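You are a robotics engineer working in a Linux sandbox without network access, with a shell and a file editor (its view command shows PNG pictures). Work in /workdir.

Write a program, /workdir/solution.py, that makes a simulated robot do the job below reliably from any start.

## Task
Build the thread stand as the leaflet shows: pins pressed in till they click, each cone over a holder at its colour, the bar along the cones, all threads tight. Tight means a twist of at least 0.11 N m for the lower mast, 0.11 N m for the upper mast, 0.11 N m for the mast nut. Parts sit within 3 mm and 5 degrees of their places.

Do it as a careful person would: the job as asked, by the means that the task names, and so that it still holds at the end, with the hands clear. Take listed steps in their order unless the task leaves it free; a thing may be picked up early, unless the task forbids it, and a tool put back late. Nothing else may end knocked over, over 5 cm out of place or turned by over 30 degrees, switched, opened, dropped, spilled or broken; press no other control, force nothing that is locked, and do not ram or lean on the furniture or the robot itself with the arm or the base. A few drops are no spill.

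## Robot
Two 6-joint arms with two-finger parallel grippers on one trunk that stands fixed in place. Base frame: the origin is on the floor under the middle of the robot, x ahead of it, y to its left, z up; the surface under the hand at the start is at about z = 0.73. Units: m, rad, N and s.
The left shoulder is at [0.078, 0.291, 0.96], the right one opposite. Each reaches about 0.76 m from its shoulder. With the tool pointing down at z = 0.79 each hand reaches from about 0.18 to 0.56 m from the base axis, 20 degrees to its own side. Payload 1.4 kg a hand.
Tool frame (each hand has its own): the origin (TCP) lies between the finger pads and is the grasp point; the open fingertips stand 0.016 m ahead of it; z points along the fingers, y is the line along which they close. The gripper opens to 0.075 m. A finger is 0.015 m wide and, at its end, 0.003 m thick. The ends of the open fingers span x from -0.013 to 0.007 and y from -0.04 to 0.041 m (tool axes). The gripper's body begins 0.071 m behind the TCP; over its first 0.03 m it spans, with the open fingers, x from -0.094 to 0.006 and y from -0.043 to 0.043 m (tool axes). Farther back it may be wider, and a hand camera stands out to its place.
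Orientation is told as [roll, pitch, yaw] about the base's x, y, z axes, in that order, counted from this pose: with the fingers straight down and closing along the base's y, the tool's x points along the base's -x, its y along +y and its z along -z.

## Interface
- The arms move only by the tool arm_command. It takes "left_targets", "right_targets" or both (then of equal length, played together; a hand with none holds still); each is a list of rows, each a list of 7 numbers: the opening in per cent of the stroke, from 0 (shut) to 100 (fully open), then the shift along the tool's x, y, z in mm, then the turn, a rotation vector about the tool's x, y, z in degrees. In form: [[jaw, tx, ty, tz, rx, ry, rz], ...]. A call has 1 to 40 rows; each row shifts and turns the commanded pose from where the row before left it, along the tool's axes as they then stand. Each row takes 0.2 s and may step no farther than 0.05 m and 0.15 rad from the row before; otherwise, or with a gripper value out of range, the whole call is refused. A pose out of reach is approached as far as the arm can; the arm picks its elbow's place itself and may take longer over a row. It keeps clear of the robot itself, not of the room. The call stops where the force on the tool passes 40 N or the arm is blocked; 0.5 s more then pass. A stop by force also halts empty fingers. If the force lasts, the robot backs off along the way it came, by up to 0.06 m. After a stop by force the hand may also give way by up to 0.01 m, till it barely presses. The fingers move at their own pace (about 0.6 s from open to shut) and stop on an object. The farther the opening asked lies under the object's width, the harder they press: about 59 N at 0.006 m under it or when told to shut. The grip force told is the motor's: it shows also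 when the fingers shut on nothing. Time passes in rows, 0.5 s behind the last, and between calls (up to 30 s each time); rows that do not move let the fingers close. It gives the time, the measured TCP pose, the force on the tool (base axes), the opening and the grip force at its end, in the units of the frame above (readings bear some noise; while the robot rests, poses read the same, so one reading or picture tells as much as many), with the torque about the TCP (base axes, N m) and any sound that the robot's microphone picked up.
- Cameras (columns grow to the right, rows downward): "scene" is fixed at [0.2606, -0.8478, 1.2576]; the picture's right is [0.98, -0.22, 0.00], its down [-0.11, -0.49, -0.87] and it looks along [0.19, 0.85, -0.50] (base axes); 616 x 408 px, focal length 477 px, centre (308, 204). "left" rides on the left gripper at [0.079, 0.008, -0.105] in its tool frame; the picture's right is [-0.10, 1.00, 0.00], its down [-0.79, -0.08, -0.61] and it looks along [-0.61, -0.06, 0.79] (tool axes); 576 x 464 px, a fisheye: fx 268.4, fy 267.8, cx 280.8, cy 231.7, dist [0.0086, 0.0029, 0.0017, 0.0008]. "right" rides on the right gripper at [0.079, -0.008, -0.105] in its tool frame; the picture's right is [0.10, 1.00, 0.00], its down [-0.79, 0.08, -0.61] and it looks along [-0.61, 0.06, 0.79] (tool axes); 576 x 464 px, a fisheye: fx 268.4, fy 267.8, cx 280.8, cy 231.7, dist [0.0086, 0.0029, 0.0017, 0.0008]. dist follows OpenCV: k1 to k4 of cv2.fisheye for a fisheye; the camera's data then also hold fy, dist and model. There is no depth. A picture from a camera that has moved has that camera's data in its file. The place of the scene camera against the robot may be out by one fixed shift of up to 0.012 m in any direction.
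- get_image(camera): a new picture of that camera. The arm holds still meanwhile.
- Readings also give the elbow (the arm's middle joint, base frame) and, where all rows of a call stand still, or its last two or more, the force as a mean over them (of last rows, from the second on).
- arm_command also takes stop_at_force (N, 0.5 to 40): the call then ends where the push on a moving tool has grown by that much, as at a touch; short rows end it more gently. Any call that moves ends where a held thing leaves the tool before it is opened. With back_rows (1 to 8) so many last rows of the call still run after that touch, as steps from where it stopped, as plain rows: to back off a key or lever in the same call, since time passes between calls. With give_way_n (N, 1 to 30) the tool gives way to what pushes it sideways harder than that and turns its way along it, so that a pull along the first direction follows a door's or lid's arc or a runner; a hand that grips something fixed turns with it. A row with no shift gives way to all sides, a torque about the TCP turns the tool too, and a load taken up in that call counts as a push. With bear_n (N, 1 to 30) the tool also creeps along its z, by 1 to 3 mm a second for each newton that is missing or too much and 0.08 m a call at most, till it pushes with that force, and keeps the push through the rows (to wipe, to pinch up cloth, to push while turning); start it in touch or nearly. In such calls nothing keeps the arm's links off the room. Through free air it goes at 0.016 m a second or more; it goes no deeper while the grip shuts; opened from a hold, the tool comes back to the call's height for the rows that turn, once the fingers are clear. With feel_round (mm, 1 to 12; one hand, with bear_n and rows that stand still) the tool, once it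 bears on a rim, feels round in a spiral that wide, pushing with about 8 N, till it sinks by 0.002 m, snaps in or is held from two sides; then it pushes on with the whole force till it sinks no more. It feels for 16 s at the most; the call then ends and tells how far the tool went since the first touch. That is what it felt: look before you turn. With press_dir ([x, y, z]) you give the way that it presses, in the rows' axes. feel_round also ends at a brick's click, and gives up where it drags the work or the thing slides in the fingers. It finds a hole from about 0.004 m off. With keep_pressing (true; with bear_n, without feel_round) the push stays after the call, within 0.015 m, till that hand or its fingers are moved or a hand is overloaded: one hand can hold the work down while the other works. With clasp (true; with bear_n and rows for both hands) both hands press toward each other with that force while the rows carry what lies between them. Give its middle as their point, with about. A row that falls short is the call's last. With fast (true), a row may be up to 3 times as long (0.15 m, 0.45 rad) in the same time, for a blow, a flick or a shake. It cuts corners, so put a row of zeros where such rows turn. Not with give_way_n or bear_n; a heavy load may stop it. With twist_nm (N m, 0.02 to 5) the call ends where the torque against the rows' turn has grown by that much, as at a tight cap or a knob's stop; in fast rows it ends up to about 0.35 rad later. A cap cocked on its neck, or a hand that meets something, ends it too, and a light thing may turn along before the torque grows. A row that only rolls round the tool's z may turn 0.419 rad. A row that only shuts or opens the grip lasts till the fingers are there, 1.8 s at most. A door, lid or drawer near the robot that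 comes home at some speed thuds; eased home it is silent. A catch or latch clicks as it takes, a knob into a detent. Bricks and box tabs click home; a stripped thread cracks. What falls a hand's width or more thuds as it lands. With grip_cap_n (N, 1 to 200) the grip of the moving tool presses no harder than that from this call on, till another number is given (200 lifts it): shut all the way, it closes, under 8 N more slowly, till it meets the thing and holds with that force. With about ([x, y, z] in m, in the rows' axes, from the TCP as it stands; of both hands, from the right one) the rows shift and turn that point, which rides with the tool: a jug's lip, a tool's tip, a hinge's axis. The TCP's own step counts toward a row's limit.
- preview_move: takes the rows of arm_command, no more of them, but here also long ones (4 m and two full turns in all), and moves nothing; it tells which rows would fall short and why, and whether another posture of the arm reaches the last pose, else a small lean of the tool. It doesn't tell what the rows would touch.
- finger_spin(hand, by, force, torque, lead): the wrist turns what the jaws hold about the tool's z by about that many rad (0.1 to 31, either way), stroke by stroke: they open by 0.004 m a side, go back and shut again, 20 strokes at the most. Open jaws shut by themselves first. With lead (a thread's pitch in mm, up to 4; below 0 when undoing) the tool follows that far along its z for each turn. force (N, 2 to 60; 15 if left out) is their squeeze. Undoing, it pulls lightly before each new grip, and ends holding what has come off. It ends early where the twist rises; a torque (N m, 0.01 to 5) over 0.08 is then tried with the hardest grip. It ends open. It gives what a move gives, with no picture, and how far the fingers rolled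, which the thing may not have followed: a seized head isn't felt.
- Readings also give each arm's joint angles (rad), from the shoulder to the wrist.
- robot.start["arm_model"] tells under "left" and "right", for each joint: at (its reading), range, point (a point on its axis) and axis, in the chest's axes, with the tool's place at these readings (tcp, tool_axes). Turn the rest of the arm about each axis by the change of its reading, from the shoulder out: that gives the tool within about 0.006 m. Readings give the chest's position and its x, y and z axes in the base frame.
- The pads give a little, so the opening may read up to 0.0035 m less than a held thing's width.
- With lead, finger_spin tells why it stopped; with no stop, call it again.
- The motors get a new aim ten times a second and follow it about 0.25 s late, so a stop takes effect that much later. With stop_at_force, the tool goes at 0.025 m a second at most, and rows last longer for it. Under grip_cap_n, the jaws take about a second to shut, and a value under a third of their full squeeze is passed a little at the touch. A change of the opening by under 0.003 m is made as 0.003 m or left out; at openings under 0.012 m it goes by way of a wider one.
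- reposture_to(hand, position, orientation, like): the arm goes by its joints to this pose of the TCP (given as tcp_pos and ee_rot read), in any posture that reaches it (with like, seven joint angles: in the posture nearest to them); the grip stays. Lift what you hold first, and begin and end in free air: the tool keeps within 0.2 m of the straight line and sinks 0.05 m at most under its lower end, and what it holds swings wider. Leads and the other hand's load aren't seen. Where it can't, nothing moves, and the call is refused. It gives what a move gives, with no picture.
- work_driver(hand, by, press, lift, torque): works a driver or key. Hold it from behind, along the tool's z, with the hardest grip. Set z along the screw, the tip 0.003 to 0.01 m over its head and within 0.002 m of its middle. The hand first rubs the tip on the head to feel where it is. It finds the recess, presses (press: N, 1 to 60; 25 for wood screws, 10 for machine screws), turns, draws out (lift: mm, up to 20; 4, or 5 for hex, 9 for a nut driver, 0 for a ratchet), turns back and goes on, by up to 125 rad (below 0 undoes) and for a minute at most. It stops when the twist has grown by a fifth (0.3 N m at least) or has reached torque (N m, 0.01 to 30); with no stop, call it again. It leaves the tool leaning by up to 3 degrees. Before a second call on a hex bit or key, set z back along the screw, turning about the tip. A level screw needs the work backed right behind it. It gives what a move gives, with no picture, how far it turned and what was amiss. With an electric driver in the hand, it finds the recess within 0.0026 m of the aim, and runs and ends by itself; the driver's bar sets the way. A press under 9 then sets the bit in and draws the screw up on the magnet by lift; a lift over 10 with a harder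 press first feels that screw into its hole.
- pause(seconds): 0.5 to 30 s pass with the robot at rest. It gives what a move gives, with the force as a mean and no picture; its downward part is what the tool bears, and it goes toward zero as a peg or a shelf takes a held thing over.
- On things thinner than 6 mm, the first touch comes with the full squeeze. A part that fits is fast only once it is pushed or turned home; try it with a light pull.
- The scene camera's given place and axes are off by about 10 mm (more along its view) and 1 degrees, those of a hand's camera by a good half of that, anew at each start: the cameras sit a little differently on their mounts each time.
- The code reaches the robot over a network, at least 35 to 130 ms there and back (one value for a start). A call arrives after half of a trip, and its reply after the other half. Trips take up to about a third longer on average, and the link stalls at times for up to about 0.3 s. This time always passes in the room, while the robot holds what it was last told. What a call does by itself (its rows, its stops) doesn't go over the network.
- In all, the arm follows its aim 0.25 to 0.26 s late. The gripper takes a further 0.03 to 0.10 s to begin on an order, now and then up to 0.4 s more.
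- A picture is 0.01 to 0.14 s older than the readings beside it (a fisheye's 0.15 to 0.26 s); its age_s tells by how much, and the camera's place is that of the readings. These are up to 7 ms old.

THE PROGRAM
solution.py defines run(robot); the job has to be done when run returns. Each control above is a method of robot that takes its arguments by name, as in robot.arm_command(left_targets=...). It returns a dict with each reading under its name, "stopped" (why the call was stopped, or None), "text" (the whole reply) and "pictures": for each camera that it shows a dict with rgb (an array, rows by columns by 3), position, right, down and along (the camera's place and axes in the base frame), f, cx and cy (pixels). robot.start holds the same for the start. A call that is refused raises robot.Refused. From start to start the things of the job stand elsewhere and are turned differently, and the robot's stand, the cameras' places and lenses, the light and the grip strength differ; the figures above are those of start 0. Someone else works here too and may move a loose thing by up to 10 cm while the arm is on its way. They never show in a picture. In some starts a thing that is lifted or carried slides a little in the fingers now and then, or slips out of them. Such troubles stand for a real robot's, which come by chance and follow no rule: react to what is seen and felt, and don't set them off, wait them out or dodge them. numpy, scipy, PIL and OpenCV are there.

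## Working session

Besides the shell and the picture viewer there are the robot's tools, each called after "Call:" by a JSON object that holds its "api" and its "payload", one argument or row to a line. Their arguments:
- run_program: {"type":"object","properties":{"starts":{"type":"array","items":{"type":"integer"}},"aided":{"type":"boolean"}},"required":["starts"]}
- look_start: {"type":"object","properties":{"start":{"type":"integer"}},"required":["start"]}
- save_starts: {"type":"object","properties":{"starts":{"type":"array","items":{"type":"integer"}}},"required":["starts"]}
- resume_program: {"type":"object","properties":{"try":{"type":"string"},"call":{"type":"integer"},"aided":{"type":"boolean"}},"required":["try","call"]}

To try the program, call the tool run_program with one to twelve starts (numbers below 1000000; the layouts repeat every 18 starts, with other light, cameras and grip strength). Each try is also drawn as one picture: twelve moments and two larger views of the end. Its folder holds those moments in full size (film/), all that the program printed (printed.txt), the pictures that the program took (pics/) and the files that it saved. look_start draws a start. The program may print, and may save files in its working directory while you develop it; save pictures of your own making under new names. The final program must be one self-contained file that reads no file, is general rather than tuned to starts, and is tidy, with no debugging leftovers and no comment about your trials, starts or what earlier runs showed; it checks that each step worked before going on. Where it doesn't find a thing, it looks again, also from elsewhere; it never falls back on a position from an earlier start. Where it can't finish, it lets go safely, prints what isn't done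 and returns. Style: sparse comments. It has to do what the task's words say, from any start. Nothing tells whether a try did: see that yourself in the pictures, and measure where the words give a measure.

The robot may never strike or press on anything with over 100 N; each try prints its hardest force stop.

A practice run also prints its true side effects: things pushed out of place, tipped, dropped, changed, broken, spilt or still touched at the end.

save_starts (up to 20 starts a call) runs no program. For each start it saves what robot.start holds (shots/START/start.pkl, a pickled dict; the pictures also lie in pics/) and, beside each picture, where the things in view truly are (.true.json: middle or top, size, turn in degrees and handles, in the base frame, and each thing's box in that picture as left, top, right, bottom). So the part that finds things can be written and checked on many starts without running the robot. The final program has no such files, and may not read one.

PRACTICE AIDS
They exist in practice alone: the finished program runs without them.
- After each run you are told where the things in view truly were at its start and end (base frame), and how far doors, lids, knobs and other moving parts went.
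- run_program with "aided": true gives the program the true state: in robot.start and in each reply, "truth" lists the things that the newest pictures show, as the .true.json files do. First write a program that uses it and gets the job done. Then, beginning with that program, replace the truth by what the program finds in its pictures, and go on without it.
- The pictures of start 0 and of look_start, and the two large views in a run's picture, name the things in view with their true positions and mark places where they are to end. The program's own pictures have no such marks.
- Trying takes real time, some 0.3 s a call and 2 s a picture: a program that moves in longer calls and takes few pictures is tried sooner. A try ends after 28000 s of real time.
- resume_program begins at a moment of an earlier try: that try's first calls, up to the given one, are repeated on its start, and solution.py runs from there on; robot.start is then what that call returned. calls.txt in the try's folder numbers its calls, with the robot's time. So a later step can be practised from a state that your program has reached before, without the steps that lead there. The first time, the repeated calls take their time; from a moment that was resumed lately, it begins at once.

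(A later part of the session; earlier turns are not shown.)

```bash
cd /workdir; wc -l src/* dev/*; ls runs | tail -20
```

```text
    170 src/10_geometry.py
    275 src/20_shapes.py
    227 src/30_vision.py
    179 src/35_finding.py
    302 src/40_arm.py
     95 src/50_plan.py
    360 src/60_job.py
    338 src/70_handle.py
    117 src/72_fallen.py
    140 src/75_haul.py
    302 src/80_build.py
    140 dev/aid.py
    425 dev/all.pk
      6 dev/build.py
    125 dev/dry.py
      5 dev/dry2.sh
     23 dev/e1.py
     13 dev/e10.py
     36 dev/e11.py
      3 dev/e12.py
     13 dev/e13.py
     19 dev/e14.py
      4 dev/e15.py
     32 dev/e16.py
      1 dev/e17.py
      4 dev/e18.py
     14 dev/e19.py
     19 dev/e2.py
     24 dev/e20.py
     25 dev/e21.py
     53 dev/e3.py
     17 dev/e4.py
     28 dev/e5.py
     11 dev/e6.py
     19 dev/e7.py
     28 dev/e8.py
     21 dev/e9.py
      4 dev/ed.py
     21 dev/exp1.py
     28 dev/exp2.py
     24 dev/exp3.py
     28 dev/held.py
     46 dev/kin.py
     47 dev/kin2.py
     34 dev/lay.py
    208 dev/layouts.pk
     55 dev/lib0.py
     13 dev/mont.py
     15 dev/off.py
     19 dev/rep.py
     12 dev/show.py
      0 dev/src_bak1
     31 dev/stray.py
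      8 dev/t1.py
     12 dev/t10.py
     41 dev/t11.py
     17 dev/t12.py
     14 dev/t13.py
     14 dev/t14.py
     14 dev/t15.py
      9 dev/t16.py
     12 dev/t17.py
     14 dev/t18.py
     17 dev/t19.py
     42 dev/t2.py
     17 dev/t20.py
     14 dev/t21.py
     27 dev/t22.py
     30 dev/t23.py
     10 dev/t24.py
     20 dev/t25.py
      9 dev/t26.py
      8 dev/t27.py
     36 dev/t3.py
     16 dev/t30.py
     24 dev/t31.py
     17 dev/t32.py
     12 dev/t33.py
     28 dev/t34.py
      8 dev/t35.py
      7 dev/t36.py
     14 dev/t37.py
     16 dev/t38.py
     13 dev/t39.py
     25 dev/t4.py
     42 dev/t5.py
     13 dev/t6.py
     18 dev/t7.py
     30 dev/t8.py
     30 dev/t9.py
    100 dev/vis.py
   4996 total
030_start48
031_start104
032_start104
033_start104
033_start5
034_start108
034_start109
035_start109
036_start115
036_start125
037_start126
037_start127
037_start128
037_start129
037_start130
037_start131
038_start132
038_start138
038_start141
038_start142wc: dev/src_bak1: Is a directory
```

```bash
cd /workdir; cat src/10_geometry.py src/20_shapes.py
```

```text
"""Builds the thread stand: pins, masts, holders, cones, guide bar and nut."""
import contextlib
import itertools
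import math
from collections import namedtuple

import cv2
import numpy as np
from numpy.linalg import norm
from scipy.linalg import block_diag
from scipy.sparse.csgraph import dijkstra
from scipy.spatial.transform import Rotation as Rot

TABLE = 0.73
DOWN = np.diag([-1.0, 1.0, -1.0])
UP = np.array([0.0, 0.0, 1.0])
LEVEL = np.array([1.0, 1.0, 0.0])
DEG = math.pi / 180


class Trouble(Exception):
    """A step did not work."""


class Slip(Trouble):
    def __init__(self, part):
        super().__init__(f"the {part} slipped out of the fingers")
        self.part = part


# ---------------------------------------------------------------- geometry

def unit(v):
    return np.asarray(v, float) / max(norm(v), 1e-12)


def wrap(angle, period=2 * math.pi):
    return (angle + period / 2) % period - period / 2


def rotv(v):
    return cv2.Rodrigues(np.asarray(v, float))[0]


def pose(R=np.eye(3), p=(0, 0, 0)):
    T = np.eye(4)
    T[:3, :3], T[:3, 3] = R, p
    return T


def shift(x, y, z):
    return pose(p=(x, y, z))


def flat(x, y, yaw=0.0, z=TABLE):
    return pose(rotv([0, 0, yaw]), (x, y, z))


def raised(T, dz):
    return shift(0, 0, dz) @ T


def inv(T):
    return pose(T[:3, :3].T, -T[:3, :3].T @ T[:3, 3])


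def tf(T, X):
    return np.asarray(X) @ T[:3, :3].T + T[:3, 3]


def twist(x):
    return pose(rotv(x[3:]), x[:3])


def untwist(T):
    return np.r_[T[:3, 3], Rot.from_matrix(T[:3, :3]).as_rotvec()]


def skew(p):
    return np.array([[0, -p[2], p[1]], [p[2], 0, -p[0]], [-p[1], p[0], 0]])


def adjoint(T):
    R = T[:3, :3]
    return np.block([[R, skew(T[:3, 3]) @ R], [np.zeros((3, 3)), R]])


def yaw_of(T):
    return math.atan2(T[1, 0], T[0, 0])


def lean_of(T):
    return math.acos(np.clip(T[2, 2], -1, 1))


def spread(*sigmas):
    return np.diag(np.square(sigmas))


def level_spread(T, slack, height, lean, turn):
    """The covariance of a pose that is free mainly along the table, in its own axes."""
    A = np.kron(np.eye(2), T[:3, :3].T)
    return A @ spread(slack, slack, height, lean, lean, turn) @ A.T


def rested(T, like):
    """The pose T at the height and lean of another."""
    turn = yaw_of(T @ inv(like))
    return pose(rotv([0, 0, turn]) @ like[:3, :3], (T[0, 3], T[1, 3], like[2, 3]))


def tool_pose(p, heading, tilt):
    """The fingers point down, lean by tilt towards heading, and close level."""
    return pose(rotv([0, 0, heading]) @ rotv([0, -tilt, 0]) @ DOWN, p)


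class Kinematics:
    """One arm's joints as the robot's model gives them."""

    def __init__(self, model, chest):
        pick = [0, 1, 3, 4, 5, 6]
        self.q0, self.limit = np.array(model["at"])[pick], np.array(model["range"])[pick]
        self.point = np.array(model["point"])[pick] + chest
        self.axis = np.array([unit(a) for a in np.array(model["axis"])[pick]])
        self.skews = np.array([skew(a) for a in self.axis])
        self.tool = pose(Rot.from_matrix(np.array(model["tool_axes"]).T).as_matrix(), model["tcp"] + chest)
        self.ref = np.array([0, 0, 1, 1, 1, 0]) * math.pi / 2
        T, P, A = self.chain(self.ref)
        self.foot = P[0]
        self.shoulder = np.array([P[1, 0] - P[0, 0], P[1, 2]])
        self.upper, self.fore = (P[2] - P[1])[[0, 2]], (P[3] - P[2])[[0, 2]]
        self.drop = P[3, 2] - P[4, 2]
        self.wrist = tf(inv(T), [P[5, 0], P[5, 1], P[4, 2]])
        self.sign = np.sign([A[0, 2], A[1, 1], A[2, 1], A[3, 1], A[4, 0], -A[5, 2]])

    def chain(self, q):
        """Tool pose, joint points and joint axes, for one posture or many."""
        angle = (np.asarray(q) - self.q0)[..., None, None]
        R = np.eye(3) + np.sin(angle) * self.skews + (1 - np.cos(angle)) * (self.skews @ self.skews)
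        links = np.zeros(R.shape[:-2] + (4, 4))
        links[..., :3, :3], links[..., 3, 3] = R, 1
        links[..., :3, 3] = self.point - (R @ self.point[..., None])[..., 0]
        for j in range(1, 6):
            links[..., j, :, :] = links[..., j - 1, :, :] @ links[..., j, :, :]
        R = links[..., :3, :3]
        points = (R @ self.point[..., None])[..., 0] + links[..., :3, 3]
        return links[..., 5, :, :] @ self.tool, points, (R @ self.axis[..., None])[..., 0]

    def fk(self, q):
        return self.chain(q)[0]

    def ik(self, T, margin=0.0):
        w = tf(T, self.wrist)
        az = math.atan2(w[1] - self.foot[1], w[0] - self.foot[0])
        R = rotv([0, 0, -az]) @ T[:3, :3]
        pitch = math.atan2(-R[0, 2], -R[2, 2])
        R = rotv([0, -pitch, 0]) @ R
        side, roll = math.atan2(R[1, 2], -R[2, 2]), math.atan2(R[0, 1], -R[0, 0])
        span = np.array([math.hypot(*(w - self.foot)[:2]) + self.drop * math.sin(pitch),
                         w[2] + self.drop * math.cos(pitch)]) - self.shoulder
        a, b, c = math.hypot(*self.upper), math.hypot(*self.fore), math.hypot(*span)
        if not 0.1 < c < (a + b) * math.cos(2 * margin):
            return None
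        lean = math.atan2(*span)
        up = lean - math.acos((a * a + c * c - b * b) / (2 * a * c)) - math.atan2(*self.upper)
        fore = lean + math.acos((b * b + c * c - a * a) / (2 * b * c)) - math.atan2(*self.fore)
        q = self.ref + self.sign * [az, up, fore - up, pitch - fore, side, roll]
        return q if np.all((q > self.limit[:, 0] + margin) & (q < self.limit[:, 1] - margin)) else None


# ---------------------------------------------------------------- the parts
# An edge sample is a row: point, tangent, and the colour step from the right to the left of the tangent
# as a camera sees it (zero where it may be any step).

DARK, LIGHT, ANY = (-1, -1, -1), (1, 1, 1), (0, 0, 0)
COLOURS = ("brown", "blue", "black", "red")
LABEL_STEP = {"brown": (0.1, -0.5, -0.8), "blue": (-0.7, -0.1, 0.7), "black": DARK, "red": (0.3, -0.7, -0.65)}
PLATE, BOSS, MAST_JOINT, MAST_TOP, AXIS_Y = 0.019, 0.027, 0.137, 0.227, 0.007
STATIONS = (-0.145, -0.065, 0.065, 0.145)


def line(a, b, pitch, step=ANY):
    a, b = np.array(a, float), np.array(b, float)
    n = max(2, int(norm(b - a) / pitch))
    return np.c_[a + (np.arange(n)[:, None] + 0.5) / n * (b - a), np.tile(np.r_[unit(b - a), step], (n, 1))]


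def ring(centre, r, n, step=ANY):
    a = (np.arange(n) + 0.5) * 2 * math.pi / n
    out = np.c_[np.cos(a), np.sin(a), 0 * a]
    return np.c_[centre + r * out, np.cross(UP, out), np.tile(step, (n, 1))]


def corners(x0, x1, y0, y1, z):
    return np.array([(x0, y0, z), (x1, y0, z), (x1, y1, z), (x0, y1, z)])


def stance(shape, pitch):
    """A part's pose on the ground with its middle over the origin and its top tipped forward by pitch."""
    R = rotv([0, pitch, 0])
    return pose(R, -R @ shape.middle * LEVEL - (shape.skin @ R.T)[:, 2].min() * UP)


class Lathe:
    """A turned part, given by its outline as (radius, height) in mm, and the bores in its foot and its top."""

    def __init__(self, outline, step=ANY, bores=(0, 0), rims=()):
        self.outline, self.step, self.bores, self.rims = np.array(outline) / 1000, step, np.array(bores) / 1000, rims
        self.radius, self.height = self.outline.max(0)
        self.size = max(self.radius, self.height / 2)
        spans = [(a, b) for a, b in zip(self.outline, self.outline[1:]) if b[1] - a[1] > 0.002]
        self.solids, self.slices, balls = [], [], []
        for a, b in spans:
            cuts = np.linspace(a, b, int((b[1] - a[1]) / 0.03) + 2)
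            for lo, hi in zip(cuts, cuts[1:]):
                self.solids.append((0, 0, 0, 0, max(lo[0], hi[0]), lo[1], hi[1]))
                self.slices.append(np.vstack([ring((0, 0, z), r, 12)[:, :3] for r, z in (lo, hi)]))
            for r, z in np.linspace(a, b, int((b[1] - a[1]) / 0.012) + 2):
                rim = ring((0, 0, z), r - 0.004, 8)[:, :3] if r > 0.005 else [(0, 0, z)]
                balls += [(*p[:2], np.clip(z, 0.004, self.height - 0.004), 0.004) for p in rim]
        self.balls, self.core = np.array(balls), np.outer([0.3, 0.45, 0.6], self.height * UP)
        z = np.unique(np.r_[self.outline[:, 1], np.arange(0, self.height, 0.012)])
        self.skin = np.vstack([np.c_[side * self.radius_at(z), 0 * z, z] for side in (1, -1)])
        z = np.linspace(0.07, 0.93, 7) * self.height
        r = self.radius_at(z)
        self.middle = np.average(z, weights=r * r) * UP
        self.inner = np.vstack([np.c_[0 * z, side * np.maximum(r - 0.004, 0), z] for side in (-0.8, 0, 0.8)])
        self.outer = np.vstack([*(np.c_[0 * z, side * (r + 0.008), z] for side in (1, -1)),
                                np.outer([-0.01, self.height + 0.01] * 2, UP)])
        self.lying = math.pi / 2 + min(np.arange(0, 0.3, 0.005), key=lambda a: tf(stance(self, math.pi / 2 + a), self.middle)[2])
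        self.pitches = [[0.0], np.arange(57, 124, 3) * DEG] + [[math.pi]] * int(self.height < 2 * self.radius)

    def radius_at(self, z):
        return np.interp(z, self.outline[:, 1], self.outline[:, 0])

    def hides(self, X, eye):
        along = np.geomspace(0.0015, 0.12, 20)[:, None, None]
        P = X + along * (eye - X) / norm(eye - X, axis=1, keepdims=True)
        r = np.interp(P[..., 2], self.outline[:, 1], self.outline[:, 0], left=0, right=0)
        return (np.hypot(P[..., 0], P[..., 1]) < r - 0.0002).any(0)

    def edges(self, eye):
        rho, phi = math.hypot(eye[0], eye[1]), math.atan2(eye[1], eye[0])
        found = []
        for (r0, z0), (r1, z1) in zip(self.outline, self.outline[1:]):
            if z1 - z0 < 0.004:
                continue
            c = (r0 + (r1 - r0) / (z1 - z0) * (eye[2] - z0)) / max(rho, 1e-6)
            for side in (1, -1) if abs(c) < 0.98 else ():
                a = phi + side * math.acos(c)
                ends = [(r * math.cos(a), r * math.sin(a), z) for r, z in ((r0, z0), (r1, z1))]
                found.append(line(*ends[::side], 0.003, self.step))
        for r, z in np.array(self.rims).reshape(-1, 2) / 1000:
            found.append(ring((0, 0, z), r, int(np.clip(r * 2000, 12, 36))))
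        for r, z, side in zip(self.bores, (0, self.height), (-1, 1)):
            if r and side * (eye[2] - z) > 0.1 * rho:
                found.append(ring((0, 0, z), r, 16, side * np.array(DARK)))
        E = np.vstack(found)
        return E[~self.hides(E[:, :3], eye)]


class Block:
    """A box that stands on its frame's origin."""

    def __init__(self, length, width, low, high):
        self.x, self.y, self.low, self.height = length / 2, width / 2, low, high
        self.radius = self.size = math.hypot(self.x, self.y)
        self.solids = [(0, 0, self.x, self.y, 0, 0, high)]
        cuts = np.linspace(-self.x, self.x, int(length / 0.04) + 2)
        self.slices = [np.vstack([corners(a, b, -self.y, self.y, z) for z in (low, high)])
                       for a, b in zip(cuts, cuts[1:])]
        r, self.core = high / 2, np.array([(share * self.x, 0, 0.7 * high) for share in (-0.7, -0.1, 0.1, 0.7)])
        self.balls = np.array([(x, y, r, r) for x in np.linspace(r - self.x, self.x - r, int(length / 0.015))
                               for y in (r - self.y, self.y - r)])

    def sides(self, eye):
        """The four top edges, and whether the side face under each is in view."""
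        top = corners(-self.x, self.x, -self.y, self.y, self.height)
        seen = (eye[1] < -self.y, eye[0] > self.x, eye[1] > self.y, eye[0] < -self.x)
        return zip(top, np.roll(top, -1, 0), seen)


class Tinted(Block):
    """A yellow or wooden block, with holes along its top."""

    def __init__(self, length, width, height, holes=()):
        super().__init__(length, width, 0, height)
        self.holes, self.middle, self.pitches = holes, height / 2 * UP, [np.arange(-30, 31, 2) * DEG]
        self.skin = np.outer(np.linspace(-self.x, self.x, 28), (1, 0, 0))
        self.inner = self.skin[1::2] + self.middle
        self.outer = np.vstack([*(self.inner + (0, side * (self.y + 0.009), 0) for side in (1, -1)),
                                np.outer((-1, 1) * 3, (self.x + 0.012, 0, 0)) + self.middle])

    def edges(self, eye):
        step, found = (0.5, 0.2, -0.8), []
        for a, b, seen in self.sides(eye):
            if eye[2] > self.height:
                found.append(line(a, b, 0.006, LIGHT if seen else step))
            elif seen:
                found.append(line(b, a, 0.006, step))
            if seen:
                found.append(line(a * (1, 1, 0), b * (1, 1, 0), 0.006, step))
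        if eye[2] > self.height + 0.02:
            found += [ring((x, 0, self.height), r, 10, DARK) for x, r in self.holes]
        return np.vstack(found)


class Base(Block):
    def __init__(self):
        super().__init__(0.39, 0.11, 0.004, PLATE)
        self.solids += [(0, AXIS_Y, 0, 0, 0.013, 0, BOSS), (0, AXIS_Y, 0, 0, 0.004, 0, BOSS + 0.012)]
        self.order, self.filled = None, set()

    def edges(self, eye):
        found = [line(a, b, 0.007, LIGHT if seen else DARK) for a, b, seen in self.sides(eye)]
        for k, x in enumerate(STATIONS):
            if k not in self.filled:
                found.append(ring((x, AXIS_Y, PLATE), 0.004, 12, DARK))
            label = corners(x - 0.025, x + 0.025, -0.051, -0.033, PLATE)
            step = LABEL_STEP[self.order[k]] if self.order else ANY
            found += [line(a, b, 0.004, step) for a, b in zip(label, np.roll(label, -1, 0))]
        return np.vstack(found)


PIN = Lathe([(3.2, 0), (3.9, 0.8), (3.9, 79.2), (3.2, 80)], rims=[(3.6, 0.4), (3.6, 79.6)])
LOWER = Lathe([(8.6, 0), (8.6, 110), (4, 110.1), (4, 122)], rims=[(8.6, 0), (8.4, 110), (3.7, 122)])
UPPER = Lathe([(8.6, 0), (8.6, 90), (4, 90.1), (4, 116)], rims=[(8.6, 0), (8.4, 90), (3.7, 116)])
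HOLDER = Lathe([(22, 0), (21.5, 8), (15.5, 37)], LIGHT, bores=(4.6, 4.6), rims=[(22, 0), (15.5, 37)])
CONE = Lathe([(26, 0), (26, 8), (28.8, 9), (20.5, 93), (12.7, 99), (12, 110)], bores=(0, 9.5),
             rims=[(26, 0), (28.8, 9), (20.5, 93), (12.7, 99), (12, 110)])
NUT = Lathe([(13.7, 0), (13.7, 22)], DARK, bores=(4, 0), rims=[(13.7, 0), (13.5, 22)])
BAR = Tinted(0.316, 0.018, 0.012, [(0, 0.0045)] + [(x, 0.0028) for x in STATIONS])
EDGEWISE = Tinted(0.316, 0.012, 0.018)
PIN_RACK = Tinted(0.18, 0.044, 0.028)
MAST_RACK = Tinted(0.11, 0.05, 0.014)

FAST = (PIN, LOWER, UPPER)
THREADED = {LOWER: 0.004, UPPER: 0.004, NUT: 0.008}
PITCH, TWIST = 0.00125, 0.28

# How a part is held: the grasp's height and its way back from the middle, the opening to come with, the width held.
Hold = namedtuple("Hold", "height back gape across")
HOLDS = {PIN: Hold(0.056, 0, 0.026, 0.008), LOWER: Hold(0.082, 0, 0.04, 0.018), UPPER: Hold(0.064, 0, 0.04, 0.018),
         HOLDER: Hold(0.022, 0, 0.066, 0.041), CONE: Hold(0.074, 0, 0.074, 0.047), NUT: Hold(0.0185, 0, 0.05, 0.028),
         BAR: Hold(0.0195, 0.04, 0.042, 0.018), EDGEWISE: Hold(0.024, 0.02, 0.03, 0.012)}

# Where parts go, in the leaflet's order: the foot's place in the base's frame, the height at which the part
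# meets its mate, and the play there.
Seat = namedtuple("Seat", "x z entry play")
SEATS = {PIN: [Seat(x, PLATE - 0.012, PLATE, 0.0016) for x in STATIONS],
         LOWER: [Seat(0, BOSS, BOSS + 0.012, 0.0022)],
         UPPER: [Seat(0, MAST_JOINT, MAST_JOINT + 0.012, 0.0022)],
         HOLDER: [Seat(x, PLATE, PLATE + 0.068, 0.0018) for x in STATIONS],
         CONE: [Seat(x, PLATE, PLATE + 0.068, 0.006) for x in STATIONS],
         BAR: [Seat(0, MAST_TOP, MAST_TOP + 0.026, 0.0014)],
         NUT: [Seat(0, MAST_TOP + 0.012, MAST_TOP + 0.026, 0.0022)]}

# What is on the table: name, shape, paint, number.
Kind = namedtuple("Kind", "name shape paint count")
KINDS = {kind.name: kind for kind in [
    *(Kind(f"{colour} thread cone", CONE, colour, 1) for colour in COLOURS),
    Kind("thread guide bar", BAR, "yellow", 1), Kind("pin block", PIN_RACK, "wood", 1),
    Kind("peg board", MAST_RACK, "wood", 1), Kind("lower mast", LOWER, "dark", 1),
    Kind("upper mast", UPPER, "steel", 1), Kind("spool pin", PIN, "steel", 4),
    Kind("cone holder", HOLDER, "cream", 4), Kind("mast nut", NUT, "dark", 1)]}
MAST_SLOTS = ("peg board", (-0.03, 0.03), 0.016)
SLOTS = {PIN: ("pin block", (-0.066, -0.022, 0.022, 0.066), 0.006), LOWER: MAST_SLOTS, UPPER: MAST_SLOTS}


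class Thing:
    """Something at the pose T; seat is its pose in the base's frame once it is part of the stand."""

    def __init__(self, name, shape, T, seat=None):
        self.name, self.shape, self.T, self.seat, self.slot = name, shape, T, seat, None
        self.fallen, self.under = lean_of(T) > 0.05 or shape is EDGEWISE, []

    @property
    def p(self):
        return self.T[:3, 3]

    @property
    def middle(self):
        return tf(self.T, self.shape.middle)

    def reversed(self, way):
        """The part end for end in its place, shifted by way along itself."""
        other = Thing(self.name, self.shape, self.T @ pose(DOWN, (self.shape.height + way) * UP))
        other.under = self.under
        return other

    def doubt(self, slack, height, lean, turn):
        """The covariance of its pose if it may have shifted on the table; how a fallen part lies is less sure."""
        if not self.fallen:
            return level_spread(self.T, slack, height, lean, turn)
        A = adjoint(shift(*self.shape.middle))
        return A @ level_spread(self.T, slack, 2 * height, 10 * lean, min(slack / self.shape.size, 0.2)) @ A.T


def attitude(thing):
    """The heading towards which a part is tipped, and by how much."""
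    if isinstance(thing.shape, Lathe):
        return math.atan2(thing.T[1, 2], thing.T[0, 2]), lean_of(thing.T)
    return yaw_of(thing.T), -math.asin(thing.T[2, 0])


class Solids:
    """Distances from points to a set of things."""

    def __init__(self, things):
        rows = [(inv(t.T), s) for t in things for s in t.shape.solids]
        self.frames = np.array([T[:3] for T, _ in rows])
        self.size = np.array([s for _, s in rows], float)

    def distance(self, X):
        P = (X @ self.frames[:, :, :3].reshape(-1, 3).T).reshape(X.shape[:-1] + (-1, 3)) + self.frames[:, :, 3]
        cx, cy, hx, hy, r, z0, z1 = self.size.T
        dx, dy = np.abs(P[..., 0] - cx) - hx, np.abs(P[..., 1] - cy) - hy
        side = np.hypot(np.maximum(dx, 0), np.maximum(dy, 0)) + np.minimum(np.maximum(dx, dy), 0) - r
        cap = np.maximum(z0 - P[..., 2], P[..., 2] - z1)
        return (np.hypot(np.maximum(side, 0), np.maximum(cap, 0)) + np.minimum(np.maximum(side, cap), 0)).min(-1)


# The finger in slices from its tip back: z, front x, back x, thickness.
FINGER = np.array([(16, 7, 2, 2.5), (8, 7, -7, 4.5), (0, 7, -13, 6), (-10, 7, -20, 8), (-25, 7, -33, 14),
                   (-40, 7, -52, 21), (-52, 7, -94, 25), (-71, 7, -94, 25)]) / 1000


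def finger_slices(width):
    cuts = [[corners(back, front, side * width / 2, side * (width / 2 + thick), z)
             for z, front, back, thick in FINGER] for side in (1, -1)]
    body = [np.vstack([corners(-0.094, 0.008, y, y + 0.03, z) for z in (-0.062, -0.13)])
            for y in (-0.06, -0.03, 0, 0.03)]
    return [np.vstack(pair) for side in cuts for pair in zip(side, side[1:])] + body


def hand_balls(width, camera):
    fingers = [(3, 13.5, 2.5), (3, 7, 3), (-4, 6, 3), (3, -2, 4), (-9, -3, 4), (1, -14, 5), (-16, -14, 5),
               (-1, -28, 8), (-26, -28, 8), (-5, -45, 12), (-27, -45, 12), (-50, -49, 12),
               (-6, -63, 13), (-32, -63, 13), (-57, -63, 13), (-82, -63, 13)]
    balls = [(x, side * (width * 500 + r), z, r) for x, z, r in fingers for side in (1, -1)]
    balls += [(x, y, -87, 17) for x in (-9, -44, -79) for y in (-30, 0, 30)]
    balls += [(-44, 0, -125, 42), (-44, 0, -165, 45), (20, 0, -122, 12), (50, 0, -118, 12)]
    return np.vstack([np.array(balls) / 1000, np.r_[tf(camera, (0, 0, -0.01)), 0.022]])
```

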